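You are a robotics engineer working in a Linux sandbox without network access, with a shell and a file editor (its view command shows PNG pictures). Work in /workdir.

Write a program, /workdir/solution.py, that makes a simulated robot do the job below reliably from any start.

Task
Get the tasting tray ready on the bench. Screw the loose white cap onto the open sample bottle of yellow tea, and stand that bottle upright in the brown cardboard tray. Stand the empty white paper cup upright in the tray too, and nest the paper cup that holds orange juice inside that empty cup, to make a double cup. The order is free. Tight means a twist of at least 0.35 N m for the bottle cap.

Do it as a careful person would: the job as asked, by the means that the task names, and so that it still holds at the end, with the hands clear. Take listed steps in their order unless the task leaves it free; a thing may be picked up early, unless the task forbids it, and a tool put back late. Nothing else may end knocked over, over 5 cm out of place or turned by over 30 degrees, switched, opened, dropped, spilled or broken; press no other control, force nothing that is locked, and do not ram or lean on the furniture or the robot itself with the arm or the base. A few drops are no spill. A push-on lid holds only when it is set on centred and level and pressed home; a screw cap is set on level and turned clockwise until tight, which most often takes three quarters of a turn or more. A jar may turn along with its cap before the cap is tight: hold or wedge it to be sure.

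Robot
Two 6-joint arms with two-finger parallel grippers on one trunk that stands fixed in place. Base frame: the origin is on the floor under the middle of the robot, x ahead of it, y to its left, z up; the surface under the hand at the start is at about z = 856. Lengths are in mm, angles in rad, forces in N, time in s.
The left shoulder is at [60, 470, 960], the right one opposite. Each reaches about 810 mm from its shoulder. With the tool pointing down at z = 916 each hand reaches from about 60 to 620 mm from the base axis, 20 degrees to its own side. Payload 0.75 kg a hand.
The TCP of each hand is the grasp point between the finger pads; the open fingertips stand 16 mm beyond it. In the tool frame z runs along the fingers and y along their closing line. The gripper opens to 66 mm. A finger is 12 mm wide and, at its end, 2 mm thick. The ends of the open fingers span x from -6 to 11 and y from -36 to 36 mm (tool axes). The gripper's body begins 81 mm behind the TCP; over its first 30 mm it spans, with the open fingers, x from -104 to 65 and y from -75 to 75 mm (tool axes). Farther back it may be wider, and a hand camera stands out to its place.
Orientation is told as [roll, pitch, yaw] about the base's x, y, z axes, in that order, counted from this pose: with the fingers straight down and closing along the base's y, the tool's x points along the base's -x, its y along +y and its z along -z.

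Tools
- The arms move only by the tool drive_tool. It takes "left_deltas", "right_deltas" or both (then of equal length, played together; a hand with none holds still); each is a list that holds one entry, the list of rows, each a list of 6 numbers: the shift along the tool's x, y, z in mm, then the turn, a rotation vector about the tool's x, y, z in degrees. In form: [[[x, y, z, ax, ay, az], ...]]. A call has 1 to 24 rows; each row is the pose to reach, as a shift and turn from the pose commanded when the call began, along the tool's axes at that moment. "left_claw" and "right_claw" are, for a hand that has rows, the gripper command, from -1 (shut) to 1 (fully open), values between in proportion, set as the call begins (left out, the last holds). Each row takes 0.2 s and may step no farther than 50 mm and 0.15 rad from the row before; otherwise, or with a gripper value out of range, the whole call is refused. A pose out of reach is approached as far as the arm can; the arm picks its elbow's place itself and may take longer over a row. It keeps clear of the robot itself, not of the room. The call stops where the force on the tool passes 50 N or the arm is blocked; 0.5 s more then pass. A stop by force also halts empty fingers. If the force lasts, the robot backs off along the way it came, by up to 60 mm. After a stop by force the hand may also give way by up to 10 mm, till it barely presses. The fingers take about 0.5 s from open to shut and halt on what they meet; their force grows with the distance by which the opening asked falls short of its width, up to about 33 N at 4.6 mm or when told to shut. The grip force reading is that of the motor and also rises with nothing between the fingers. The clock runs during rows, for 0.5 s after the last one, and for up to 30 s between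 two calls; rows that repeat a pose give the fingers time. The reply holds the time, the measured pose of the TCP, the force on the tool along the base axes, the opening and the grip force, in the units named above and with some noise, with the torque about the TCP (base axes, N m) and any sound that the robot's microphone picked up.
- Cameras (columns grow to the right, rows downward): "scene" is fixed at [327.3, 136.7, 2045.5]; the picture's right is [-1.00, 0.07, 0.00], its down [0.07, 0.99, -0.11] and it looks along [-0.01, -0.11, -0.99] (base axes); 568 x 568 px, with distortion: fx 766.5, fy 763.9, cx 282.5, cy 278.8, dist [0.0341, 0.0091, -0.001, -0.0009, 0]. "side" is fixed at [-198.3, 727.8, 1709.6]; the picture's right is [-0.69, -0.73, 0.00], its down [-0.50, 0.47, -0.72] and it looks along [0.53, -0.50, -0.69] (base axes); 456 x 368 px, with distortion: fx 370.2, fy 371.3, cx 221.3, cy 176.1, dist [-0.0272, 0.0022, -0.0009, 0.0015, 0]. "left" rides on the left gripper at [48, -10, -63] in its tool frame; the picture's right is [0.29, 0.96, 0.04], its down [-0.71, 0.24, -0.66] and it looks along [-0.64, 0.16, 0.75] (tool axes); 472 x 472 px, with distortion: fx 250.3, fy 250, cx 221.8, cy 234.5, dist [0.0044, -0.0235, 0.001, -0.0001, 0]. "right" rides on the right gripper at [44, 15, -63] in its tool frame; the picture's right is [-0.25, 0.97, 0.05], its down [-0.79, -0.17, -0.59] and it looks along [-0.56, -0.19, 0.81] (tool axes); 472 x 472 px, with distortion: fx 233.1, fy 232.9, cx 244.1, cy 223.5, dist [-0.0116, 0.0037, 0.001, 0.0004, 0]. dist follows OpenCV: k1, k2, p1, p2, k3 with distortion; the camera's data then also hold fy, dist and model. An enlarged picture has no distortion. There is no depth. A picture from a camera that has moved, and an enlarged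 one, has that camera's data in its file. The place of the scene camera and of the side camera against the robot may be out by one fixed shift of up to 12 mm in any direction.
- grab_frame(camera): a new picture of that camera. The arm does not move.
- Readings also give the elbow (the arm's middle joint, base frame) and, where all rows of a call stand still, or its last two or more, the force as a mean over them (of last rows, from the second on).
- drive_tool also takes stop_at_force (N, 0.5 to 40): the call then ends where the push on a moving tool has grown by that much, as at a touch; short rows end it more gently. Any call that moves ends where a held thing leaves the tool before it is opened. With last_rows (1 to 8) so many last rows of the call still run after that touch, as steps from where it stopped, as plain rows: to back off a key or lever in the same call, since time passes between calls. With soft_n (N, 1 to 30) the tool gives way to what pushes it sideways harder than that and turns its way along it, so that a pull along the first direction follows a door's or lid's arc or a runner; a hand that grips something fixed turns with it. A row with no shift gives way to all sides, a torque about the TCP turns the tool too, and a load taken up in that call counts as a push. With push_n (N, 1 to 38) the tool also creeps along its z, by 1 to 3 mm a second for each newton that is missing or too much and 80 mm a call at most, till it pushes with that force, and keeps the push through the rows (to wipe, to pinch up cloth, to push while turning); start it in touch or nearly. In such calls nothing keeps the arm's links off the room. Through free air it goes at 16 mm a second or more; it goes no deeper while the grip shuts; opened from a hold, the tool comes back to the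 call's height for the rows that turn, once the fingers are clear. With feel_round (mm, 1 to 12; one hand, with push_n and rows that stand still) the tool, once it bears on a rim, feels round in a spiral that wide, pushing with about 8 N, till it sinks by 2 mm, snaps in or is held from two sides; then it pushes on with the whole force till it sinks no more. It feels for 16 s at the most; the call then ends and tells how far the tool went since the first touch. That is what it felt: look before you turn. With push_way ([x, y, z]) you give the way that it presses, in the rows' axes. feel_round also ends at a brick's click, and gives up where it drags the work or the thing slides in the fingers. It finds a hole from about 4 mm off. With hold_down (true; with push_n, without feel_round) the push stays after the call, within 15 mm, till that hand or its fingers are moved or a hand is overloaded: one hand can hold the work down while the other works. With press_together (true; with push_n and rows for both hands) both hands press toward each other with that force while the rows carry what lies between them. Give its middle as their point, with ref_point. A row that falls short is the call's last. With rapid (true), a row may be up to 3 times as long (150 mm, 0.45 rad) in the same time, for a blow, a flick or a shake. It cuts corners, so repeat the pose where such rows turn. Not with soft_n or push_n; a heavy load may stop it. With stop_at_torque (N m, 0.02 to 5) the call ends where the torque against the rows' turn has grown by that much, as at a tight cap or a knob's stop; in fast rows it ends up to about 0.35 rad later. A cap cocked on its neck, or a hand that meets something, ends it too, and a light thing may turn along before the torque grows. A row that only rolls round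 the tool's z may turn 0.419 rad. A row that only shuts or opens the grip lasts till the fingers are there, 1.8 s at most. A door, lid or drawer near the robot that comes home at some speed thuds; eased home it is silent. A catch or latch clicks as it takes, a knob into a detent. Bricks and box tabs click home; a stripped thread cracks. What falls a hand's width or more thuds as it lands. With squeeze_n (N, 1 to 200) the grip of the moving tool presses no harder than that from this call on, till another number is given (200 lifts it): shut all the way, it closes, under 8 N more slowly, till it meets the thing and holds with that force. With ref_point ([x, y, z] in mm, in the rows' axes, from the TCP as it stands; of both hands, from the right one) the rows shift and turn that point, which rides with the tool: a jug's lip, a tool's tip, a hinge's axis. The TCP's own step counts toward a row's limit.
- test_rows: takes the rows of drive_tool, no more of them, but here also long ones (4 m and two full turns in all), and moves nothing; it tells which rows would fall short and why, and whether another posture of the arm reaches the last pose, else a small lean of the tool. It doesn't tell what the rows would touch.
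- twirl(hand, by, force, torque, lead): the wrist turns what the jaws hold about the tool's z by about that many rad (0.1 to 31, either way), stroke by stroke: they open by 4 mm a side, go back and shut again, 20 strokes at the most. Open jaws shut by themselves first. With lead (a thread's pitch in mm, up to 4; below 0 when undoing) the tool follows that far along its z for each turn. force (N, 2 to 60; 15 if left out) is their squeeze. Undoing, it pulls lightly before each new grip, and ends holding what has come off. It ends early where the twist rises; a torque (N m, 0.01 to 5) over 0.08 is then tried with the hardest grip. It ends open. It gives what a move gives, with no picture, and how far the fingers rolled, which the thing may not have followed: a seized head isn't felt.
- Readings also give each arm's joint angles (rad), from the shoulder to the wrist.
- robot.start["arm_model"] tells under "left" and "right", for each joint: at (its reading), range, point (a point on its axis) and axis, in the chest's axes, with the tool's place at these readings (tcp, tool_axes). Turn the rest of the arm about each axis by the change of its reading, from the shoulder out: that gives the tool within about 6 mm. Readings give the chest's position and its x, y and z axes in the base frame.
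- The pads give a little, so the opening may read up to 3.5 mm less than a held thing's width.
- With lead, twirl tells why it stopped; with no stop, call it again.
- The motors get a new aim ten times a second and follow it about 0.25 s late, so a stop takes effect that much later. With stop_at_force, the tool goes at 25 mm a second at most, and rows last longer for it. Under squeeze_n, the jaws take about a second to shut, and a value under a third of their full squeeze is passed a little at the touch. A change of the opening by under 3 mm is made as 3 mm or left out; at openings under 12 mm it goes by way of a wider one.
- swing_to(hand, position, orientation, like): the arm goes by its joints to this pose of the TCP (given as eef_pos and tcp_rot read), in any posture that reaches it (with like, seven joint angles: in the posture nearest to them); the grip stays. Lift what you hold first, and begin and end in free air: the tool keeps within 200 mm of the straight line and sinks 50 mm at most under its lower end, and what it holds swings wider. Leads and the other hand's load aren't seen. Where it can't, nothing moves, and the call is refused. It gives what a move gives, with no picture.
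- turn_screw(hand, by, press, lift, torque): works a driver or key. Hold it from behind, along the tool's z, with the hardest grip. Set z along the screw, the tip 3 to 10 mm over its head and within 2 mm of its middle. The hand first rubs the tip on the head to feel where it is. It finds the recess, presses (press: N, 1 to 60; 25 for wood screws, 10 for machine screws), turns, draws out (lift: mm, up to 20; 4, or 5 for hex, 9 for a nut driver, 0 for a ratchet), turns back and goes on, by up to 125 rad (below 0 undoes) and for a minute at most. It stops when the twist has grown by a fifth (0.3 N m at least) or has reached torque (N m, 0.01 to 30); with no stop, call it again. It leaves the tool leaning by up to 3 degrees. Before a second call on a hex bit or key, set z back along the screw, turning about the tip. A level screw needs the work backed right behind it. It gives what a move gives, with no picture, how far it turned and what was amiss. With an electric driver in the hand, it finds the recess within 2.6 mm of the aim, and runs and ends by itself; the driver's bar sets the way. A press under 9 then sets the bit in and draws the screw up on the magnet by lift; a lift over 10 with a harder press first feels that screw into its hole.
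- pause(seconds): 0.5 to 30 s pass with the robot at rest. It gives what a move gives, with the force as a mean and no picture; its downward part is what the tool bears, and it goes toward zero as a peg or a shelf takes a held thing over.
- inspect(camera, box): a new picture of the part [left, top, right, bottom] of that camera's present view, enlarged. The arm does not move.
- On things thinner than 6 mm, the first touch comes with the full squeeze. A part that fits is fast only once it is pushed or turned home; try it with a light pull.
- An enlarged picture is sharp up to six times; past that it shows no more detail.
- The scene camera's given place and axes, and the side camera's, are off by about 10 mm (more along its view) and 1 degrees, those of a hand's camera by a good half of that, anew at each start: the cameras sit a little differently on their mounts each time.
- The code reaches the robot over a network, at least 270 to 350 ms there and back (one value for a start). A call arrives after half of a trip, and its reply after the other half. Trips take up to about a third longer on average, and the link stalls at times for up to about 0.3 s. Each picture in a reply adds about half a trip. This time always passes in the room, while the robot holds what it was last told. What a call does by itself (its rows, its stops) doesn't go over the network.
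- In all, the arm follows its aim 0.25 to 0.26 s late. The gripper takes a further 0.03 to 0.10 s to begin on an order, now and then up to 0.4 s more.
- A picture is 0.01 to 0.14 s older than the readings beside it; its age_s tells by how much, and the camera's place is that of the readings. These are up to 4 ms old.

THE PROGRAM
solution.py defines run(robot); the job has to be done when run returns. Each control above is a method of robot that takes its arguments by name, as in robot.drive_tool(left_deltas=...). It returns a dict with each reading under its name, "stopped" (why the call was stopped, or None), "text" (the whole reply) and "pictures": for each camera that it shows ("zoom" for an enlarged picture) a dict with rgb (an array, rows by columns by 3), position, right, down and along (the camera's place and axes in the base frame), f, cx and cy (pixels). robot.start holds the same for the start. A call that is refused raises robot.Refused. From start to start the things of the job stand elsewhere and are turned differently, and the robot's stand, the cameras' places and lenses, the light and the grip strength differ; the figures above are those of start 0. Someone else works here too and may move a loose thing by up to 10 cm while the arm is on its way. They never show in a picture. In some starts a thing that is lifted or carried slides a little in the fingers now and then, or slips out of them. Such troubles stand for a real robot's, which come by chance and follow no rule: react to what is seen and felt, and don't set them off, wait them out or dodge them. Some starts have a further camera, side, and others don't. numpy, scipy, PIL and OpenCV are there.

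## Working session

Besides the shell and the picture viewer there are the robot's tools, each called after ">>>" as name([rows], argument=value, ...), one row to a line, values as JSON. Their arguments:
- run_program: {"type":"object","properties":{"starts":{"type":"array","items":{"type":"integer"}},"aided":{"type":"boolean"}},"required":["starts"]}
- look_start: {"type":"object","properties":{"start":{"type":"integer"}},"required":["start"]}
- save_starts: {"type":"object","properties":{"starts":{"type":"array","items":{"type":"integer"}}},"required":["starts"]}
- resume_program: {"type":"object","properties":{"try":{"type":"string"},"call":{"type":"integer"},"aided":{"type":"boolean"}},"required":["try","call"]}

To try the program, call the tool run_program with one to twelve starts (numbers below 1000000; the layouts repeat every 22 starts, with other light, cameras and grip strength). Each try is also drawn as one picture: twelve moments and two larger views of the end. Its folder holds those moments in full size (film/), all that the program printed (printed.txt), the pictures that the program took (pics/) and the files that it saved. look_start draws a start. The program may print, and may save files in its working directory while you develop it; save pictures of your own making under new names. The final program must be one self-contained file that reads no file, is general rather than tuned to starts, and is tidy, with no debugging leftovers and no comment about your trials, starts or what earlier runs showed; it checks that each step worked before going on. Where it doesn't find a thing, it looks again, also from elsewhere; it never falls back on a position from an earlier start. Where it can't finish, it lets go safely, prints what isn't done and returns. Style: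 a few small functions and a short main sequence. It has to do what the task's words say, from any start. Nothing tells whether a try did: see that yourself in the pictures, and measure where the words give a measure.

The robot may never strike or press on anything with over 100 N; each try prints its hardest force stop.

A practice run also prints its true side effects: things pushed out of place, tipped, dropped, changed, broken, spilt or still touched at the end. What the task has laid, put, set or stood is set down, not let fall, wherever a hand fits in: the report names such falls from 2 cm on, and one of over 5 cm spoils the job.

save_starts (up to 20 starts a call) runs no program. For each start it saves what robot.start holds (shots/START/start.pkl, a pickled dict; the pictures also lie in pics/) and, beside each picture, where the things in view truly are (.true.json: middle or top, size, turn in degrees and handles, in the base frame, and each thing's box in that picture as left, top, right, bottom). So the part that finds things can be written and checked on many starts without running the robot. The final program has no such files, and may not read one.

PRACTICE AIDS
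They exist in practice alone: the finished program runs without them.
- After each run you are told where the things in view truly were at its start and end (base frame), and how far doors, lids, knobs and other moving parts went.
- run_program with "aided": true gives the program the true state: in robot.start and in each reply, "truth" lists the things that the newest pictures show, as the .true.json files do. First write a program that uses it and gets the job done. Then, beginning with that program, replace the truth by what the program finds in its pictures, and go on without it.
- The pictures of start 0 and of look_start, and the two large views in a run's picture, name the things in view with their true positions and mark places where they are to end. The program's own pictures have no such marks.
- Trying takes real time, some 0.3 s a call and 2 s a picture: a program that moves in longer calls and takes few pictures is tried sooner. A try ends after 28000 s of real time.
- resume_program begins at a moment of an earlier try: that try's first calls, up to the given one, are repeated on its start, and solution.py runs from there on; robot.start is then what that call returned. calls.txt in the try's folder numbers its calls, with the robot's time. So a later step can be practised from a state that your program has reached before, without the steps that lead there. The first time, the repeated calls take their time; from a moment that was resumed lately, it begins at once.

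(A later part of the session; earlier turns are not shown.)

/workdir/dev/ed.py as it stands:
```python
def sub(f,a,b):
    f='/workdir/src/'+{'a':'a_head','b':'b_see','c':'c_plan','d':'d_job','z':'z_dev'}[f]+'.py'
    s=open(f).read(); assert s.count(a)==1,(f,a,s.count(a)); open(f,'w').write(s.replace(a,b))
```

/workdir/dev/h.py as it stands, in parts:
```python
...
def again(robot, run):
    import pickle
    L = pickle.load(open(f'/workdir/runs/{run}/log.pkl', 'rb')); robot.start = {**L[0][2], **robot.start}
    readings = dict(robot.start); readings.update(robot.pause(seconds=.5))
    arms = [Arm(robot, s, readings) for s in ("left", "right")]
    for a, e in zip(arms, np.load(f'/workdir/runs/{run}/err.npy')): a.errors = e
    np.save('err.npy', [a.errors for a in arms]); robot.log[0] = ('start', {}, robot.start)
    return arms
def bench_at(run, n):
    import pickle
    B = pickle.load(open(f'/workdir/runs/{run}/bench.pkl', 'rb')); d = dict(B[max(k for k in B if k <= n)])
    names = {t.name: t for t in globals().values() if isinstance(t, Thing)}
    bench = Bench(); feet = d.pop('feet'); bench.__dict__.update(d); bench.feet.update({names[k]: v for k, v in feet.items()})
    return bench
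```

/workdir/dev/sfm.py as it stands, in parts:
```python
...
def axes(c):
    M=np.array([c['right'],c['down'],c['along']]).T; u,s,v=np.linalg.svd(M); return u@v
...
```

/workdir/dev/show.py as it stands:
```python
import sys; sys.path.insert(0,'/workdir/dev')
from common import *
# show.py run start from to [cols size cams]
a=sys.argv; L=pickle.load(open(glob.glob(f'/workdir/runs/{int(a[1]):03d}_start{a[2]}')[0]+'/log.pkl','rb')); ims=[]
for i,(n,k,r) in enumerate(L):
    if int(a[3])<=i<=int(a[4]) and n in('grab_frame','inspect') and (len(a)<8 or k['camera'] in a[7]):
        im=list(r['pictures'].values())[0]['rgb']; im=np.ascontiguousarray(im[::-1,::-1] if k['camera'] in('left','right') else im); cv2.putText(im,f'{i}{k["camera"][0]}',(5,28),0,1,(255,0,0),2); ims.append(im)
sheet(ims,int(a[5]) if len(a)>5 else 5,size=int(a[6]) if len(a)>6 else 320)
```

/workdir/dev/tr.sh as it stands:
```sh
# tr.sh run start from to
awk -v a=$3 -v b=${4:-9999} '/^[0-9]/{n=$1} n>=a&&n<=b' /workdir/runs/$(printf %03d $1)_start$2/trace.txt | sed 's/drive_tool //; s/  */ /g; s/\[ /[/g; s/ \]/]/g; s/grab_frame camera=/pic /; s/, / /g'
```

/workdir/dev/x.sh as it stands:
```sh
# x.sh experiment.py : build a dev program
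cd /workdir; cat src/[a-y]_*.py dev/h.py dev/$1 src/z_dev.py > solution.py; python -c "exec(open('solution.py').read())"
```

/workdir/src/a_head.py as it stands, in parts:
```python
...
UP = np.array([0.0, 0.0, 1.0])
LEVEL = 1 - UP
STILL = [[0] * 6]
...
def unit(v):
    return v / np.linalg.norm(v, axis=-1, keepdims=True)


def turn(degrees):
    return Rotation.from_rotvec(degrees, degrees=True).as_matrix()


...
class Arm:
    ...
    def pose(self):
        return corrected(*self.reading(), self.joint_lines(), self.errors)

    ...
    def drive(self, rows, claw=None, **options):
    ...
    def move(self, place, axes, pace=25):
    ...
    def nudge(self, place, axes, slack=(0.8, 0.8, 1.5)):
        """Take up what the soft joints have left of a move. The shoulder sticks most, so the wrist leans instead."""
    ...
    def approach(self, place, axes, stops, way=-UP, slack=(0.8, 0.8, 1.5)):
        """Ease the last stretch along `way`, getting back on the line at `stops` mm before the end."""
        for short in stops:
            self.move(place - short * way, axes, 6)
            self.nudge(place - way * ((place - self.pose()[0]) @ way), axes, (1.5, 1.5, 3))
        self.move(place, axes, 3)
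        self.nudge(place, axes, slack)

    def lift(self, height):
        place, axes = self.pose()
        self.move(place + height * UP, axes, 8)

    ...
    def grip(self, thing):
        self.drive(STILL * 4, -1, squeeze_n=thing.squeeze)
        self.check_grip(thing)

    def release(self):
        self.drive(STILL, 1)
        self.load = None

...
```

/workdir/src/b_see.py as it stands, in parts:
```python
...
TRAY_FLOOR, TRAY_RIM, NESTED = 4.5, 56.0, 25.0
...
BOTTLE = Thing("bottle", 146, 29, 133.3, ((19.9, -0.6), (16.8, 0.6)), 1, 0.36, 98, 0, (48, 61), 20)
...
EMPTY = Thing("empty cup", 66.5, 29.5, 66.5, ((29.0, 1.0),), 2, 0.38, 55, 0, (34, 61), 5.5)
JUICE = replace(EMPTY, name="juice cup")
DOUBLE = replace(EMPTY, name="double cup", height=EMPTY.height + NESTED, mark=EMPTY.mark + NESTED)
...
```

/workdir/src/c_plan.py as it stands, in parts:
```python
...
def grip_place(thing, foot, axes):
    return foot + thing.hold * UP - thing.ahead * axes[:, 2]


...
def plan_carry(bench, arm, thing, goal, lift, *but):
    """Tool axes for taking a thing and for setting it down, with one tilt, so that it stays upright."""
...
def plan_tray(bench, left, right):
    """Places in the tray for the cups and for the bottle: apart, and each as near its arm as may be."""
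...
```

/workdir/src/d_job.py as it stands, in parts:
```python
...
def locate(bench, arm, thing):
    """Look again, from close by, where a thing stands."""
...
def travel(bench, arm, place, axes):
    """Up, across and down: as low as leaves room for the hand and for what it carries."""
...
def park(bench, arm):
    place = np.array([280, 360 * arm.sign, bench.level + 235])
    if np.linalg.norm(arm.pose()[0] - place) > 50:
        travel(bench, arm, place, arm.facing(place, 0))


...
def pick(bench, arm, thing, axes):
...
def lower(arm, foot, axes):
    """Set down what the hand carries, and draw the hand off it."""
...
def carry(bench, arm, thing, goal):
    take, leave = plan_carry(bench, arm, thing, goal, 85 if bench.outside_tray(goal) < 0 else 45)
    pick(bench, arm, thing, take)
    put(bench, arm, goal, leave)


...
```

View /workdir/dev/v.png

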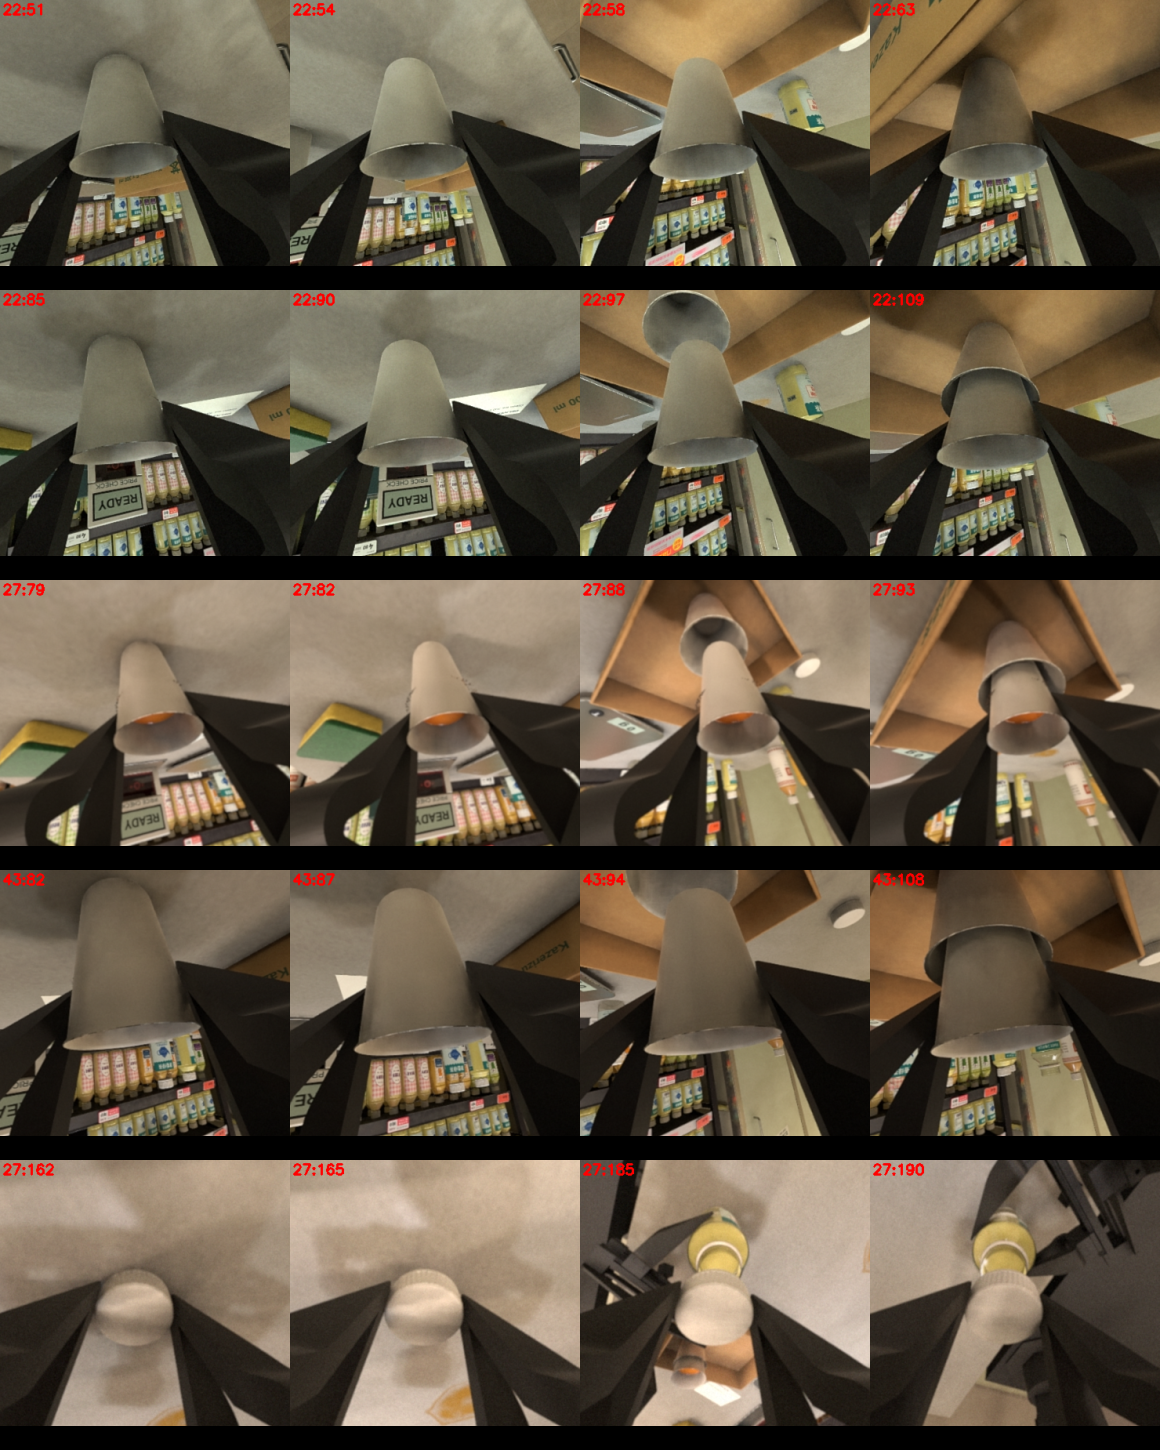

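```bash
cd /workdir/dev && python - <<'E'
from ed import sub
sub('d',"arm.nudge(end, (3, 3, 10))","arm.nudge(end, axes, (3, 3, 10))")
sub('d',"axes), (38, 22, 8))","axes), axes, (38, 22, 8))")
sub('d',"arm.approach(grip_place(thing, foot, axes), (20, 7), slack=(2, 2, 3))","arm.approach(grip_place(thing, foot, axes), axes, stops, slack=(1.5, 1.5, 1))")
sub('d',"def lower(arm, foot, axes):","def lower(arm, foot, axes, stops=(20, 6)):")
sub('d','''    travel(bench, arm, grip_place(JUICE, bench.feet[EMPTY], leave) + 88 * UP, leave)
    foot = locate(bench, arm, EMPTY)
    arm.nudge(grip_place(JUICE, foot, leave) + 85 * UP, (1.5, 1.5, 8))
    lower(arm, foot + (NESTED + 6) * UP, leave)  # the fingertips end just over the outer cup's rim
''','''    aside = 40 * unit(leave[:, 0] * LEVEL) - 65 * leave[:, 1]  # so that the one cup does not hide the other
    travel(bench, arm, grip_place(JUICE, bench.feet[EMPTY], leave) + 95 * UP + aside, leave)
    foot = locate(bench, arm, EMPTY)
    arm.move(grip_place(JUICE, foot, leave) + 95 * UP, leave, 10)
    lower(arm, foot + NESTED * UP, leave, (62, 48, 20, 6))
''')
sub('d',"right.nudge(start, (2, 2, 3))","right.nudge(start, axes, (2, 2, 3))")
sub('d',"right.approach(place, (36","right.approach(place, axes, (36")
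sub('d','''    travel(bench, left, over, turn(180 * UP) @ axes)''','''    aside = 20 * axes[:, 0]  # so that the cap does not hide the neck
    travel(bench, left, over + aside, turn(180 * UP) @ axes)''')
sub('d',"    left.move(over, axes)\n","    left.move(over - aside, axes, 10)\n")
sub('d',"left.approach(on_rim + 3 * UP, (20, 7)","left.approach(on_rim + 3 * UP, axes, (24, 7)")
sub('d',"left.nudge(place, (1.2","left.nudge(place, left.pose()[1], (1.2")
sub('d',"on_neck, axes), (22, 8))","on_neck, axes), axes, (22, 8))")
sub('b','JUICE = replace(EMPTY, name="juice cup")','JUICE = replace(EMPTY, name="juice cup", hold=61)  # the fingertips must end over the outer cup\'s rim')
sub('b','0.36, 98, 0, (48, 61), 20)','0.36, 83, 0, (48, 61), 26)')
E
cat > e9.py <<'E'
def run(robot):
    arms=again(robot,RUN); left,right=arms; bench=bench_at(RUN,CALL)
    def z():
        T=robot.grab_frame(camera='right')['truth']; c=sorted([x for x in T if x['name']=='paper tasting cup'],key=lambda x:x['centre'][2]); t=[x for x in T if 'cardboard' in x['name']]
        return np.r_[c[0]['centre'],c[0]['yaw'],c[0]['tilt'],c[-1]['centre'],c[-1]['tilt'],t[0]['centre'][:2] if t else (0,0)].astype(int)
    take, leave = plan_carry(bench, right, JUICE, bench.feet[EMPTY] + NESTED * UP, 75, EMPTY)
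    pick(bench, right, JUICE, take)
    travel(bench, right, grip_place(JUICE, bench.feet[EMPTY], leave) + 95 * UP + 40 * unit(leave[:, 0] * LEVEL) - 65 * leave[:, 1], leave)
    foot = locate(bench, right, EMPTY); right.move(grip_place(JUICE, foot, leave) + 95 * UP, leave, 10); z0=z(); z0[5:8]=z0[:3]; z0[[4,8]]=0
    seat=grip_place(JUICE, foot+NESTED*UP, leave); stops=(62,48,20,6)
    for dz in (0,0,1,-1,2,-2,3,-3,4,5):
        right.approach(seat+dz*UP,leave,stops,slack=(1.5,1.5,1)); a=z()-z0; stops=(6,)
        right.release(); robot.pause(seconds=3); b=z()-z0
        seat[:2]+=b[5:7]-a[5:7]; right.move(seat,leave,3); right.nudge(seat,leave,(1,1,.7)); right.grip(JUICE); right.lift(25); c=z()-z0
        print(dz,a,b,'up',c[[2,7]])
        if b[4]>20: break
RUN,CALL='021_start41',100
E
sh x.sh e9.py
```

```text
(no output)
```

>>> resume_program(try="021_start41", call=100, aided=true)

```text
start 41: the program crashed; ended at 411 s after 159 calls; force stops 0; side effects: cup tipped; cup tipped; something was spilt; picture: runs/027_start41/film.png
truly, at the start (base frame, mm): tea sample bottle middle [498.0, 171.0, 942.0], turned -78.0 degrees; delivery tray top [448.0, -122.0, 873.0], turned -13.0 degrees; paper tasting cup middle [416.0, -241.0, 902.0], turned -99.0 degrees; paper tasting cup middle [327.0, -366.0, 902.0], turned 50.0 degrees; cardboard delivery tray middle [448.0, -122.0, 898.0], turned -13.0 degrees; bottle cap middle [414.0, 34.0, 877.0], turned -82.0 degrees; bottle cap middle [720.0, 589.0, 1066.0], turned -81.0 degrees; bottle cap middle [690.0, 492.0, 1061.0], turned -106.0 degrees; peach tea bottle middle [720.0, 589.0, 970.0], turned -81.0 degrees; orange juice bottle middle [690.0, 492.0, 967.0], turned -106.0 degrees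; delivery card middle [605.0, -301.0, 869.0], turned -77.0 degrees; stationery drawer middle [411.0, 8.0, 742.0], slid to 0.0 (shut 0.0, open 330.0); spares drawer middle [371.0, -383.0, 742.0], slid to 0.0 (shut 0.0, open 330.0); bottle cap middle [719.0, 388.0, 1066.0], turned -96.0 degrees
truly, at the end (base frame, mm): tea sample bottle middle [498.0, 171.0, 942.0], turned -78.0 degrees; delivery tray top [442.0, -120.0, 873.0], turned -13.0 degrees; paper tasting cup middle [372.0, -152.0, 897.0], turned 64.0 degrees; paper tasting cup middle [397.0, -157.0, 900.0], turned -115.0 degrees; cardboard delivery tray middle [442.0, -120.0, 898.0], turned -13.0 degrees; bottle cap middle [414.0, 34.0, 877.0], turned -82.0 degrees; delivery card middle [605.0, -301.0, 869.0], turned -77.0 degrees; stationery drawer middle [411.0, 8.0, 742.0], slid to 0.0 (shut 0.0, open 330.0); spares drawer middle [371.0, -383.0, 742.0], slid to 0.0 (shut 0.0, open 330.0); kitchen scale tare button middle [733.0, -223.0, 887.0], slid to -0.0 (shut 0.0, open 2.0); sponge middle [564.0, -518.0, 885.0]; tag drawer middle [451.0, 399.0, 742.0], slid to 0.0 (shut 0.0, open 330.0); kitchen scale middle [835.0, -228.0, 877.0], turned -125.0 degrees
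truly, parts that move: stationery drawer slides from 0 (shut) to 330 (open) mm: 0 at the start, 0 to 0 on the way, 0 at the end; spares drawer slides from 0 (shut) to 330 (open) mm: 0 at the start, 0 to 0 on the way, 0 at the end; tag drawer slides from 0 (shut) to 330 (open) mm: 0 at the start, 0 to 0 on the way, 0 at the end; kitchen scale tare button slides from 0 (shut) to 2 (open) mm: -0 at the start, -0 to -0 on the way, -0 at the end; power button slides from 0 (shut) to 3 (open) mm: -0 at the start, -0 to -0 on the way, -0 at the end; print button slides from 0 (shut) to 3 (open) mm: -0 at the start, -0 to -0 on the way, -0 at the end
0 [ 2  0  0  4  0  1  1 28  0  0  0] [ 2  0  0  5  0  2  0 24  0  0  0] up [ 0 53]
0 [ 3  3  0  5  0  3  3 24  1  1  1] [ 3  3  0  5  0  3  3 24  0  1  1] up [30 55]
1 [ 4  2  4 -2  2  4  3 29  2  1  1] [-15  -2   0 -43   0 -14  -2  25   1   1   0] up [ 0 69]
-1 [-15  -1   0 -46   1 -14  -2  22   2   0   0] [-22   3   0 -56   0 -22   2  21   3   0   1] up [ 0 44]
2 [-28   2   0 -54   1 -27   1  22   4  -3  -5] [-28   3   0 -54   0 -28   3  24   0  -3  -5] up [32 57]
-2 [-27   0   0 -53   2 -26   0  25   2  -2  -6] [-27   5   0 -56   0 -27   5  25   0  -2  -6] up [26 51]
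3 [-28   6   5 -53   1 -27   6  30   1  -2  -5] [-48  -5   1 216   3 -50  -5  26   4  -2  -6] up [ 0 65]
-3 [-42   0  -1 -91   0 -42   1  22   1  -7   3] [-42   0   0 -91   0 -42   1  24   1  -7   3] up [ 4 27]
Traceback (most recent call last):
  File "solution.py", line 953, in run
    try: _run(_P)
         ~~~~^^^^
  File "solution.py", line 903, in run
    right.approach(seat+dz*UP,leave,stops,slack=(1.5,1.5,1)); a=z()-z0; stops=(6,)
    ~~~~~~~~~~~~~~^^^^^^^^^^^^^^^^^^^^^^^^^^^^^^^^^^^^^^^^^^
  File "solution.py", line 206, in approach
    self.move(place - short * way, axes, 6)
    ~~~~~~~~~^^^^^^^^^^^^^^^^^^^^^^^^^^^^^^
  File "solution.py", line 938, in f
    r = g(self, place, *a, **k); note(name, 'err', self.pose()[0] - place, 'q', self['joint angles'][4:]); return r
  File "solution.py", line 188, in move
    require(not stopped, f"the {self.side} hand was held up ({stopped})")
    ~~~~~~~^^^^^^^^^^^^^^^^^^^^^^^^^^^^^^^^^^^^^^^^^^^^^^^^^^^^^^^^^^^^^^
  File "solution.py", line 36, in require
    raise Unfinished(trouble)
<run_path>.Unfinished: the right hand was held up (stopped in row 1 (right hand): the held thing left the tool; the commanded pose is now the measured one)
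```

```bash
cd /workdir/dev; cat > e9.py <<'E'
def run(robot):
    arms=again(robot,RUN); left,right=arms; bench=bench_at(RUN,CALL)
    def z():
        T=robot.grab_frame(camera='right')['truth']; c=sorted([x for x in T if x['name']=='paper tasting cup'],key=lambda x:x['centre'][2]); t=[x for x in T if 'cardboard' in x['name']]
        return np.r_[c[0]['centre'],c[0]['yaw'],c[-1]['centre'][2],c[-1]['tilt'],t[0]['centre'][:2] if t else (0,0)].astype(int)
    take, leave = plan_carry(bench, right, JUICE, bench.feet[EMPTY] + NESTED * UP, 75, EMPTY)
    pick(bench, right, JUICE, take)
    travel(bench, right, grip_place(JUICE, bench.feet[EMPTY], leave) + 95 * UP + 40 * unit(leave[:, 0] * LEVEL) - 65 * leave[:, 1], leave)
    foot = locate(bench, right, EMPTY); right.move(grip_place(JUICE, foot, leave) + 95 * UP, leave, 10); z0=z(); z0[4]=z0[2]; z0[5]=0
    seat0=seat=grip_place(JUICE, foot+NESTED*UP, leave); stops=(62,48,20); c=z0*0
    S=lambda v:' '.join(map(str,v))
    for k in range(N):
        right.approach(seat+8*UP,leave,stops,slack=(1,1,2)); a=z()-z0; stops=(); w=right['grip_width']
        low=right.pose()[0]-(a[4]-25-DZ)*UP
        if EASE: right.drive(STILL,(w+(57-w)*EASE)/33-1)
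        w2,g2=right['grip_width'],right['grip_force']
        right.move(low+3*UP,leave,1.5); right.move(low,leave,1); robot.pause(seconds=1); b=z()-z0
        right.release(); robot.pause(seconds=3); c=z()-z0
        m=np.array([1,1,0,1,0,0,1,1])
        seat=seat0+np.r_[c[:2],0]; right.move(seat,leave,3); right.nudge(seat,leave,(1,1,1)); right.grip(JUICE); right.lift(30); d=z()-z0
        print(f'w{w:.0f}>{w2:.0f} g{g2} held',S(b-a*m),'| free',S(c-b*m),'| stuck' if d[2]>8 else '')
        if c[5]>20: break
RUN,CALL,N,DZ,EASE='021_start41',100,14,-2,.55
E
sh x.sh e9.py
```

```text
(no output)
```

>>> resume_program(try="021_start41", call=100, aided=true)

```text
start 41: the program crashed; ended at 479 s after 184 calls; force stops 0; side effects: spilled 8 ml or g; cup is still touched; something was spilt; picture: runs/028_start41/film.png
truly, at the start (base frame, mm): tea sample bottle middle [498.0, 171.0, 942.0], turned -78.0 degrees; delivery tray top [448.0, -122.0, 873.0], turned -13.0 degrees; paper tasting cup middle [416.0, -241.0, 902.0], turned -99.0 degrees; paper tasting cup middle [327.0, -366.0, 902.0], turned 50.0 degrees; cardboard delivery tray middle [448.0, -122.0, 898.0], turned -13.0 degrees; bottle cap middle [414.0, 34.0, 877.0], turned -82.0 degrees; bottle cap middle [720.0, 589.0, 1066.0], turned -81.0 degrees; bottle cap middle [690.0, 492.0, 1061.0], turned -106.0 degrees; peach tea bottle middle [720.0, 589.0, 970.0], turned -81.0 degrees; orange juice bottle middle [690.0, 492.0, 967.0], turned -106.0 degrees; delivery card middle [605.0, -301.0, 869.0], turned -77.0 degrees; stationery drawer middle [411.0, 8.0, 742.0], slid to 0.0 (shut 0.0, open 330.0); spares drawer middle [371.0, -383.0, 742.0], slid to 0.0 (shut 0.0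, open 330.0); bottle cap middle [719.0, 388.0, 1066.0], turned -96.0 degrees
truly, at the end (base frame, mm): tea sample bottle middle [498.0, 171.0, 942.0], turned -78.0 degrees; delivery tray top [445.0, -121.0, 873.0], turned -13.0 degrees; paper tasting cup middle [510.0, -102.0, 906.0], turned -12.0 degrees; paper tasting cup middle [510.0, -102.0, 934.0], turned 142.0 degrees; cardboard delivery tray middle [445.0, -121.0, 898.0], turned -13.0 degrees; bottle cap middle [414.0, 34.0, 877.0], turned -82.0 degrees; delivery card middle [605.0, -301.0, 869.0], turned -77.0 degrees; kitchen scale tare button middle [733.0, -223.0, 887.0], slid to -0.0 (shut 0.0, open 2.0); stationery drawer middle [411.0, 8.0, 742.0], slid to 0.0 (shut 0.0, open 330.0); kitchen scale middle [835.0, -228.0, 877.0], turned -125.0 degrees; spares drawer middle [371.0, -383.0, 742.0], slid to 0.0 (shut 0.0, open 330.0); empty tea bottle middle [915.0, -51.0, 942.0], turned -158.0 degrees; bottle cap middle [915.0, -51.0, 1010.0], turned -158.0 degrees; green tea bottle middle [816.0, 187.0, 942.0], turned 56.0 degrees; bottle cap middle [816.0, 187.0, 1010.0], turned 56.0 degrees; sponge middle [564.0, -518.0, 885.0]
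truly, parts that move: stationery drawer slides from 0 (shut) to 330 (open) mm: 0 at the start, 0 to 0 on the way, 0 at the end; spares drawer slides from 0 (shut) to 330 (open) mm: 0 at the start, 0 to 0 on the way, 0 at the end; kitchen scale tare button slides from 0 (shut) to 2 (open) mm: -0 at the start, -0 to -0 on the way, -0 at the end; tag drawer slides from 0 (shut) to 330 (open) mm: 0 at the start, 0 to 0 on the way, 0 at the end; power button slides from 0 (shut) to 3 (open) mm: -0 at the start, -0 to -0 on the way, -0 at the end; print button slides from 0 (shut) to 3 (open) mm: -0 at the start, -0 to -0 on the way, -0 at the end
w47>53 g2.1 held 2 2 0 2 21 0 0 1 | free 18 29 1 125 25 2 -1 -1 
w48>54 g4.1 held 4 1 0 -3 21 1 0 0 | free 0 0 0 0 24 0 0 0 
w48>53 g2.0 held 1 -1 0 -2 22 1 0 0 | free 0 0 0 0 24 0 0 0 
w49>54 g4.7 held 1 0 0 -2 20 1 0 0 | free -1 0 0 0 24 0 0 0 | stuck
w57>58 g0.5 held 4 0 0 10 23 1 0 0 | free 1 2 0 -111 25 0 -1 1 
w47>53 g1.7 held 1 1 0 -2 23 1 0 0 | free 0 0 0 0 24 0 0 0 
w48>53 g1.8 held 1 1 -1 -3 21 1 0 0 | free 0 0 0 0 24 0 0 0 
w48>53 g2.5 held 0 0 -1 0 20 1 0 0 | free 0 0 0 -1 24 0 0 0 
Traceback (most recent call last):
  File "solution.py", line 959, in run
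    try: _run(_P)
         ~~~~^^^^
  File "solution.py", line 908, in run
    right.move(low+3*UP,leave,1.5); right.move(low,leave,1); robot.pause(seconds=1); b=z()-z0
                                    ~~~~~~~~~~^^^^^^^^^^^^^
  File "solution.py", line 944, in f
    r = g(self, place, *a, **k); note(name, 'err', self.pose()[0] - place, 'q', self['joint angles'][4:]); return r
  File "solution.py", line 188, in move
    require(not stopped, f"the {self.side} hand was held up ({stopped})")
    ~~~~~~~^^^^^^^^^^^^^^^^^^^^^^^^^^^^^^^^^^^^^^^^^^^^^^^^^^^^^^^^^^^^^^
  File "solution.py", line 36, in require
    raise Unfinished(trouble)
<run_path>.Unfinished: the right hand was held up (stopped in row 1 (right hand): the held thing left the tool; the commanded pose is now the measured one)
```

```bash
cd /workdir/dev && sh tr.sh 27 41 28 45 | grep -v "# move\|# nudge" | cut -c1-140; cat > e9.py <<'E'
def run(robot):
    arms=again(robot,'021_start41'); left,right=arms
    def z():
        T=robot.grab_frame(camera='right')['truth']; c=sorted([x for x in T if x['name']=='paper tasting cup'],key=lambda x:x['centre'][2]); t=[x for x in T if 'cardboard' in x['name']]
        return np.r_[c[0]['centre'][:2],c[0]['yaw'],c[-1]['tilt']].astype(int)
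    p0,R=right.pose(); p0=p0-3*UP; z0=a=z()
    for name,dz,slow in PLAN:
        seat=p0+np.r_[(a-z0)[:2],0]; right.nudge(seat,R,(1.5,1.5,1.5)); right.grip(JUICE); w=right['grip_width']
        if dz: right.nudge(right.pose()[0]+dz*UP,R,(1,1,.5))
        if slow:
            for o in np.arange(w+3.2,63,3.2): right.drive(STILL,o/33-1)
        right.release(); robot.pause(seconds=2); b=z(); d=b-a; a=b
        print(name,'.' if np.abs(d[:2]).max()<=2 and abs(d[2])<8 else d,end=' ')
        if b[3]>20: break
PLAN=[('f',0,0)]*8+[('s-3',-3,1)]*8+[('s+2',2,1)]*8+[('f-3',-3,0)]*8+[('f+2',2,0)]*8+[('s+4',4,1)]*8
E
sh x.sh e9.py
```

```text
28 214.9 right 2x[-2. -3. -4.8 0. 0.1 -0.1] -> [467.0 -152.8 955.7] F[-10.3 -5.4 -2.8] Tz-0.06 w47.2 g2.8
29 216.2 right 2x[-0.5 0.1 -1.9 -0. 0.1 0.] -> [466.7 -153.7 957.1] F[-16.8 -11.8 -5.2] Tz-0.05 w47.2 g2.6
30 pic right
 T cup [467 -151 906] yaw -85.0 tilt 0 foot 872.0
 T cup [466 -150 934] yaw 66.0 tilt 0 foot 900.0
31 218.0 right 1x[0. 0. 0. 0. 0. 0.] right_claw=1.0 -> [466.8 -153.6 957.4] F[-17.3 -10.5 -3.7] Tz-0.03 w66.0 g0.1
32 221.9 pause seconds=3
33 pic right
 T cup [467 -151 906] yaw -84.0 tilt 0 foot 873.0
 T cup [467 -151 930] yaw 67.0 tilt 0 foot 897.0
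34 223.8 right 2x[-3.7 0.9 -18.7 -0.1 -2.9 -0.1] -> [467.9 -153.7 962.0] F[14.1 11.7 0.1] Tz0.04 w66.0 g0.1
35 225.1 right 2x[1.1 -0.3 4.2 0. -0.3 -0.] -> [468.9 -153.1 958.9] F[16.9 13.6 1.0] Tz0.07 w66.0 g0.0
36 226.4 right 2x[2.8 -0.2 0.8 -0. 0.7 -0.] -> [467.1 -154.7 957.2] F[18.3 13.3 1.0] Tz-0.05 w66.0 g0.1
37 229.4 squeeze_n=5.5 right 4x[0. 0. 0. 0. 0. 0.] right_claw=-1.0 -> [466.9 -155.6 958.2] F[11.9 8.6 0.7] Tz-0.03 w48.6 g5.9
38 231.1 right 4x[-10.5 1.9 -36.5 0.2 -1.4 0.] -> [466.3 -156.9 987.5] F[-1.1 -0.6 -10.1] Tz-0.02 w47.7 g3.4
39 pic right
 T cup [466 -151 906] yaw -85.0 tilt 0 foot 873.0
 T cup [467 -151 959] yaw 66.0 tilt 1 foot 925.0
40 233.5 right 5x[10.2 0.6 49.2 -0.1 3.7 -0.5] -> [471.1 -152.0 963.6] F[4.1 2.5 6.2] Tz0.0 w47.7 g3.5
41 234.8 right 2x[1. 0.7 -4.1 -0.1 0.8 -0.1] -> [466.9 -154.3 961.9] F[-14.7 -11.0 -5.9] Tz-0.04 w47.7 g3.3
42 236.2 right 2x[-2.7 1.4 -14.4 0. -3.5 0.5] -> [468.0 -152.0 961.9] F[18.5 12.7 1.4] Tz0.06 w47.7 g3.4
43 237.5 right 2x[2.2 -3.8 3.6 0.1 0.1 -0.] -> [467.7 -153.4 958.4] F[17.4 14.2 1.8] Tz0.02 w47.8 g3.6
44 pic right
 T cup [468 -148 906] yaw -84.0 tilt 0 foot 873.0
 T cup [468 -148 930] yaw 67.0 tilt 1 foot 896.0
 T tray [449 -121 898] yaw -13.0 tilt 0 foot 868.0
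45 239.5 right 1x[0. 0. 0. 0. 0. 0.] right_claw=1.0 -> [467.5 -153.7 959.3] F[16.8 13.7 2.8] Tz0.01 w65.7 g0.0
```

```bash
cd /workdir && grep -n "pause" runs/027_start41/calls.txt | head -3 | cut -c1-120
```

```text
101:101 174.5 s pause
132:132 221.9 s pause
146:146 243.3 s pause
```

>>> resume_program(try="027_start41", call=132, aided=true)

```text
start 41: the program crashed; ended at 253 s after 18 calls; force stops 0; side effects: cup tipped; cup tipped; spilled 8 ml or g; something was spilt; picture: runs/029_start41/film.png
truly, at the start (base frame, mm): tea sample bottle middle [498.0, 171.0, 942.0], turned -78.0 degrees; delivery tray top [448.0, -122.0, 873.0], turned -13.0 degrees; paper tasting cup middle [416.0, -241.0, 902.0], turned -99.0 degrees; paper tasting cup middle [327.0, -366.0, 902.0], turned 50.0 degrees; cardboard delivery tray middle [448.0, -122.0, 898.0], turned -13.0 degrees; bottle cap middle [414.0, 34.0, 877.0], turned -82.0 degrees; bottle cap middle [720.0, 589.0, 1066.0], turned -81.0 degrees; bottle cap middle [690.0, 492.0, 1061.0], turned -106.0 degrees; peach tea bottle middle [720.0, 589.0, 970.0], turned -81.0 degrees; orange juice bottle middle [690.0, 492.0, 967.0], turned -106.0 degrees; delivery card middle [605.0, -301.0, 869.0], turned -77.0 degrees; stationery drawer middle [411.0, 8.0, 742.0], slid to 0.0 (shut 0.0, open 330.0); spares drawer middle [371.0, -383.0, 742.0], slid to 0.0 (shut 0.0, open 330.0); bottle cap middle [719.0, 388.0, 1066.0], turned -96.0 degrees
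truly, at the end (base frame, mm): tea sample bottle middle [498.0, 171.0, 942.0], turned -78.0 degrees; delivery tray top [450.0, -115.0, 873.0], turned -12.0 degrees; paper tasting cup middle [508.0, -104.0, 910.0], turned -65.0 degrees; paper tasting cup middle [520.0, -91.0, 927.0], turned 89.0 degrees; cardboard delivery tray middle [450.0, -115.0, 898.0], turned -12.0 degrees; bottle cap middle [414.0, 34.0, 877.0], turned -82.0 degrees; delivery card middle [605.0, -301.0, 869.0], turned -77.0 degrees; stationery drawer middle [411.0, 8.0, 742.0], slid to 0.0 (shut 0.0, open 330.0); spares drawer middle [371.0, -383.0, 742.0], slid to 0.0 (shut 0.0, open 330.0); kitchen scale middle [835.0, -228.0, 877.0], turned -125.0 degrees; sponge middle [564.0, -518.0, 885.0]; tag drawer middle [451.0, 399.0, 742.0], slid to 0.0 (shut 0.0, open 330.0)
truly, parts that move: stationery drawer slides from 0 (shut) to 330 (open) mm: 0 at the start, 0 to 0 on the way, 0 at the end; spares drawer slides from 0 (shut) to 330 (open) mm: 0 at the start, 0 to 0 on the way, 0 at the end; kitchen scale tare button slides from 0 (shut) to 2 (open) mm: -0 at the start, -0 to -0 on the way, -0 at the end; tag drawer slides from 0 (shut) to 330 (open) mm: 0 at the start, 0 to 0 on the way, 0 at the end
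f . f [  2   4 215   5] Traceback (most recent call last):
  File "<frozen runpy>", line 203, in _run_module_as_main
  File "<frozen runpy>", line 88, in _run_code
  File "solution.py", line 951, in run
    try: _run(_P)
         ~~~~^^^^
  File "solution.py", line 899, in run
    seat=p0+np.r_[(a-z0)[:2],0]; right.nudge(seat,R,(1.5,1.5,1.5)); right.grip(JUICE); w=right['grip_width']
                                                                    ~~~~~~~~~~^^^^^^^
  File "solution.py", line 235, in grip
    self.check_grip(thing)
    ~~~~~~~~~~~~~~~^^^^^^^
  File "solution.py", line 231, in check_grip
    require(self.holds(thing), f"the {thing.name} is not in the {self.side} hand")
    ~~~~~~~^^^^^^^^^^^^^^^^^^^^^^^^^^^^^^^^^^^^^^^^^^^^^^^^^^^^^^^^^^^^^^^^^^^^^^^
  File "solution.py", line 36, in require
    raise Unfinished(trouble)
<run_path>.Unfinished: the juice cup is not in the right hand
```

```bash
cd /workdir/dev && sed -i "s/^PLAN=.*/PLAN=[('s',0,1)]*10+[('s-3',-3,1)]*8+[('s+2',2,1)]*8+[('s+4',4,1)]*8/; s/if b\[3\]>20: break/if b[3]>3: break/" e9.py && sh x.sh e9.py; python show.py 29 41 0 30 3 440
```

```text
(no output)
```

View /workdir/dev/v.png

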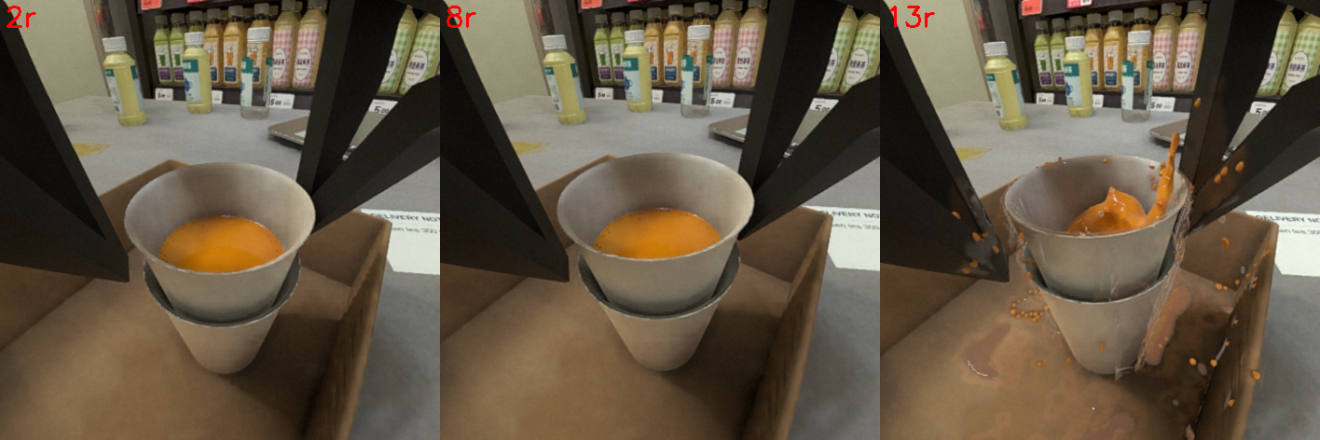

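>>> resume_program(try="027_start41", call=132, aided=true)

```text
start 41: the program ran to its end; ended at 321 s after 62 calls; force stops 0; side effects: cup tipped; cup tipped; picture: runs/030_start41/film.png
truly, at the start (base frame, mm): tea sample bottle middle [498.0, 171.0, 942.0], turned -78.0 degrees; delivery tray top [448.0, -122.0, 873.0], turned -13.0 degrees; paper tasting cup middle [416.0, -241.0, 902.0], turned -99.0 degrees; paper tasting cup middle [327.0, -366.0, 902.0], turned 50.0 degrees; cardboard delivery tray middle [448.0, -122.0, 898.0], turned -13.0 degrees; bottle cap middle [414.0, 34.0, 877.0], turned -82.0 degrees; bottle cap middle [720.0, 589.0, 1066.0], turned -81.0 degrees; bottle cap middle [690.0, 492.0, 1061.0], turned -106.0 degrees; peach tea bottle middle [720.0, 589.0, 970.0], turned -81.0 degrees; orange juice bottle middle [690.0, 492.0, 967.0], turned -106.0 degrees; delivery card middle [605.0, -301.0, 869.0], turned -77.0 degrees; stationery drawer middle [411.0, 8.0, 742.0], slid to 0.0 (shut 0.0, open 330.0); spares drawer middle [371.0, -383.0, 742.0], slid to 0.0 (shut 0.0, open 330.0); bottle cap middle [719.0, 388.0, 1066.0], turned -96.0 degrees
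truly, at the end (base frame, mm): tea sample bottle middle [498.0, 171.0, 942.0], turned -78.0 degrees; delivery tray top [446.0, -117.0, 873.0], turned -13.0 degrees; paper tasting cup middle [499.0, -164.0, 897.0], turned -19.0 degrees; paper tasting cup middle [505.0, -140.0, 900.0], turned 154.0 degrees; cardboard delivery tray middle [446.0, -117.0, 898.0], turned -13.0 degrees; bottle cap middle [414.0, 34.0, 877.0], turned -82.0 degrees; delivery card middle [605.0, -301.0, 869.0], turned -77.0 degrees; stationery drawer middle [411.0, 8.0, 742.0], slid to 0.0 (shut 0.0, open 330.0); spares drawer middle [371.0, -383.0, 742.0], slid to 0.0 (shut 0.0, open 330.0); kitchen scale middle [835.0, -228.0, 877.0], turned -125.0 degrees; sponge middle [564.0, -518.0, 885.0]; tag drawer middle [451.0, 399.0, 742.0], slid to 0.0 (shut 0.0, open 330.0)
truly, parts that move: stationery drawer slides from 0 (shut) to 330 (open) mm: 0 at the start, 0 to 0 on the way, 0 at the end; spares drawer slides from 0 (shut) to 330 (open) mm: 0 at the start, 0 to 0 on the way, 0 at the end; kitchen scale tare button slides from 0 (shut) to 2 (open) mm: -0 at the start, -0 to -0 on the way, -0 at the end; tag drawer slides from 0 (shut) to 330 (open) mm: 0 at the start, 0 to 0 on the way, 0 at the end
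s . s . s . s . s [  1   4 -17   0] s . s . s . s . s [ 33 -20  82  83]
```

```bash
cd /workdir/dev; cat > e9.py <<'E'
def run(robot):
    arms=again(robot,'021_start41'); left,right=arms; bench=bench_at('021_start41',100)
    def z():
        T=robot.grab_frame(camera='right')['truth']; c=sorted([x for x in T if x['name']=='paper tasting cup'],key=lambda x:x['centre'][2]); t=[x for x in T if 'cardboard' in x['name']]
        return np.r_[c[0]['centre'][:2],c[0]['yaw'],c[-1]['tilt']].astype(int)
    p0,R=right.pose(); del bench.feet[JUICE]; bench.feet[DOUBLE]=bench.feet.pop(EMPTY)
    right.lift(70); park(bench,right); carry(bench,left,BOTTLE,plan_tray(bench,left,right)[1]); park(bench,left)
    travel(bench,right,p0+70*UP,R); p0=grip_place(JUICE,locate(bench,right,DOUBLE)+NESTED*UP,R); right.approach(p0,R,(38,22,8))
    z0=a=z(); robot.pause(seconds=.6)
    for name,dz,slow in PLAN:
        seat=p0+np.r_[(a-z0)[:2],0]; right.nudge(seat,R,(1.5,1.5,1.5)); right.grip(JUICE); w=right['grip_width']
        if dz: right.nudge(right.pose()[0]+dz*UP,R,(1,1,.5))
        right.release(); robot.pause(seconds=2); b=z(); d=b-a; a=b
        print(name,'.' if np.abs(d[:2]).max()<=2 and abs(d[2])<8 else d,end=' ')
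        if b[3]>3: break
PLAN=[('f',0,0)]*20+[('+2',2,0)]*8+[('-3',-3,0)]*8+[('+5',5,0)]*8
E
sh x.sh e9.py
```

```text
(no output)
```

>>> resume_program(try="027_start41", call=132, aided=true)

```text
start 41: the program ran to its end; ended at 634 s after 239 calls; force stops 0; side effects: spilled 5 ml or g; something was spilt; picture: runs/031_start41/film.png
truly, at the start (base frame, mm): tea sample bottle middle [498.0, 171.0, 942.0], turned -78.0 degrees; delivery tray top [448.0, -122.0, 873.0], turned -13.0 degrees; paper tasting cup middle [416.0, -241.0, 902.0], turned -99.0 degrees; paper tasting cup middle [327.0, -366.0, 902.0], turned 50.0 degrees; cardboard delivery tray middle [448.0, -122.0, 898.0], turned -13.0 degrees; bottle cap middle [414.0, 34.0, 877.0], turned -82.0 degrees; bottle cap middle [720.0, 589.0, 1066.0], turned -81.0 degrees; bottle cap middle [690.0, 492.0, 1061.0], turned -106.0 degrees; peach tea bottle middle [720.0, 589.0, 970.0], turned -81.0 degrees; orange juice bottle middle [690.0, 492.0, 967.0], turned -106.0 degrees; delivery card middle [605.0, -301.0, 869.0], turned -77.0 degrees; stationery drawer middle [411.0, 8.0, 742.0], slid to 0.0 (shut 0.0, open 330.0); spares drawer middle [371.0, -383.0, 742.0], slid to 0.0 (shut 0.0, open 330.0); bottle cap middle [719.0, 388.0, 1066.0], turned -96.0 degrees
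truly, at the end (base frame, mm): tea sample bottle middle [414.0, -82.0, 946.0], turned -71.0 degrees; delivery tray top [449.0, -131.0, 873.0], turned -15.0 degrees; paper tasting cup middle [485.0, -156.0, 907.0], turned 166.0 degrees; paper tasting cup middle [484.0, -156.0, 932.0], turned -41.0 degrees; cardboard delivery tray middle [449.0, -131.0, 898.0], turned -15.0 degrees; delivery card middle [605.0, -301.0, 869.0], turned -77.0 degrees; bottle cap middle [414.0, 34.0, 877.0], turned -82.0 degrees; kitchen scale tare button middle [733.0, -223.0, 887.0], slid to -0.0 (shut 0.0, open 2.0); stationery drawer middle [411.0, 8.0, 742.0], slid to 0.0 (shut 0.0, open 330.0); spares drawer middle [371.0, -383.0, 742.0], slid to 0.0 (shut 0.0, open 330.0); kitchen scale middle [835.0, -228.0, 877.0], turned -125.0 degrees; sponge middle [564.0, -518.0, 885.0]; tag drawer middle [451.0, 399.0, 742.0], slid to 0.0 (shut 0.0, open 330.0); bottle cap middle [690.0, 492.0, 1061.0], turned -106.0 degrees; empty tea bottle middle [915.0, -51.0, 942.0], turned -158.0 degrees; bottle cap middle [915.0, -51.0, 1010.0], turned -158.0 degrees
truly, parts that move: stationery drawer slides from 0 (shut) to 330 (open) mm: 0 at the start, 0 to 0 on the way, 0 at the end; spares drawer slides from 0 (shut) to 330 (open) mm: 0 at the start, 0 to 0 on the way, 0 at the end; kitchen scale tare button slides from 0 (shut) to 2 (open) mm: -0 at the start, -0 to -0 on the way, -0 at the end; tag drawer slides from 0 (shut) to 330 (open) mm: 0 at the start, 0 to 0 on the way, 0 at the end
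f [ 4 -4 -3  0] f . f . f . f . f . f . f . f . f . f . f . f . f . f . f . f . f . f . f . +2 . +2 [ 14   5 230   0] +2 [ 0 -4 11  0] +2 . +2 [ 2  1 -9  0] +2 . +2 [ 0 -8 20  1] +2 [-2 -3  6 -1] -3 . -3 [-5  9 -1  2] -3 [-4 -3  5  3]
```

```bash
cd /workdir/dev; python - <<'E'
s=open('e9.py').read()
s=s.replace("    right.lift(70); park(bench,right); carry(bench,left,BOTTLE,plan_tray(bench,left,right)[1]); park(bench,left)\n    travel(bench,right,p0+70*UP,R);","    right.lift(70); carry(bench,right,DOUBLE,np.array([350,-340,bench.level])); R=right.pose()[1]\n   ")
s=s[:s.index('PLAN=')]+"PLAN=[('f',0,0)]*6+[('+2',2,0)]*8+[('-3',-3,0)]*5+[('+5',5,0)]*8\n"
open('e9.py','w').write(s)
E
sh x.sh e9.py
```

```text
(no output)
```

>>> resume_program(try="027_start41", call=132, aided=true)

```text
start 41: the program ran to its end; ended at 305 s after 53 calls; force stops 0; side effects: cup tipped; cup tipped; spilled 54 ml or g; something was spilt; picture: runs/032_start41/film.png
truly, at the start (base frame, mm): tea sample bottle middle [498.0, 171.0, 942.0], turned -78.0 degrees; delivery tray top [448.0, -122.0, 873.0], turned -13.0 degrees; paper tasting cup middle [416.0, -241.0, 902.0], turned -99.0 degrees; paper tasting cup middle [327.0, -366.0, 902.0], turned 50.0 degrees; cardboard delivery tray middle [448.0, -122.0, 898.0], turned -13.0 degrees; bottle cap middle [414.0, 34.0, 877.0], turned -82.0 degrees; bottle cap middle [720.0, 589.0, 1066.0], turned -81.0 degrees; bottle cap middle [690.0, 492.0, 1061.0], turned -106.0 degrees; peach tea bottle middle [720.0, 589.0, 970.0], turned -81.0 degrees; orange juice bottle middle [690.0, 492.0, 967.0], turned -106.0 degrees; delivery card middle [605.0, -301.0, 869.0], turned -77.0 degrees; stationery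 drawer middle [411.0, 8.0, 742.0], slid to 0.0 (shut 0.0, open 330.0); spares drawer middle [371.0, -383.0, 742.0], slid to 0.0 (shut 0.0, open 330.0); bottle cap middle [719.0, 388.0, 1066.0], turned -96.0 degrees
truly, at the end (base frame, mm): tea sample bottle middle [498.0, 171.0, 942.0], turned -78.0 degrees; delivery tray top [448.0, -123.0, 873.0], turned -13.0 degrees; paper tasting cup middle [270.0, -309.0, 893.0], turned 173.0 degrees; paper tasting cup middle [266.0, -284.0, 896.0], turned -61.0 degrees; spares drawer middle [371.0, -383.0, 742.0], slid to 0.0 (shut 0.0, open 330.0); cardboard delivery tray middle [448.0, -123.0, 898.0], turned -13.0 degrees; delivery card middle [605.0, -301.0, 869.0], turned -77.0 degrees; sponge middle [564.0, -518.0, 885.0]; bottle cap middle [414.0, 34.0, 877.0], turned -82.0 degrees; kitchen scale tare button middle [733.0, -223.0, 887.0], slid to -0.0 (shut 0.0, open 2.0); stationery drawer middle [411.0, 8.0, 742.0], slid to 0.0 (shut 0.0, open 330.0); tag drawer middle [451.0, 399.0, 742.0], slid to 0.0 (shut 0.0, open 330.0)
truly, parts that move: stationery drawer slides from 0 (shut) to 330 (open) mm: 0 at the start, 0 to 0 on the way, 0 at the end; spares drawer slides from 0 (shut) to 330 (open) mm: 0 at the start, 0 to 0 on the way, 0 at the end; kitchen scale tare button slides from 0 (shut) to 2 (open) mm: -0 at the start, -0 to -0 on the way, -0 at the end; tag drawer slides from 0 (shut) to 330 (open) mm: 0 at the start, 0 to 0 on the way, 0 at the end
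f [10  7 -8  0] f . f [-64  27 281  83]
```

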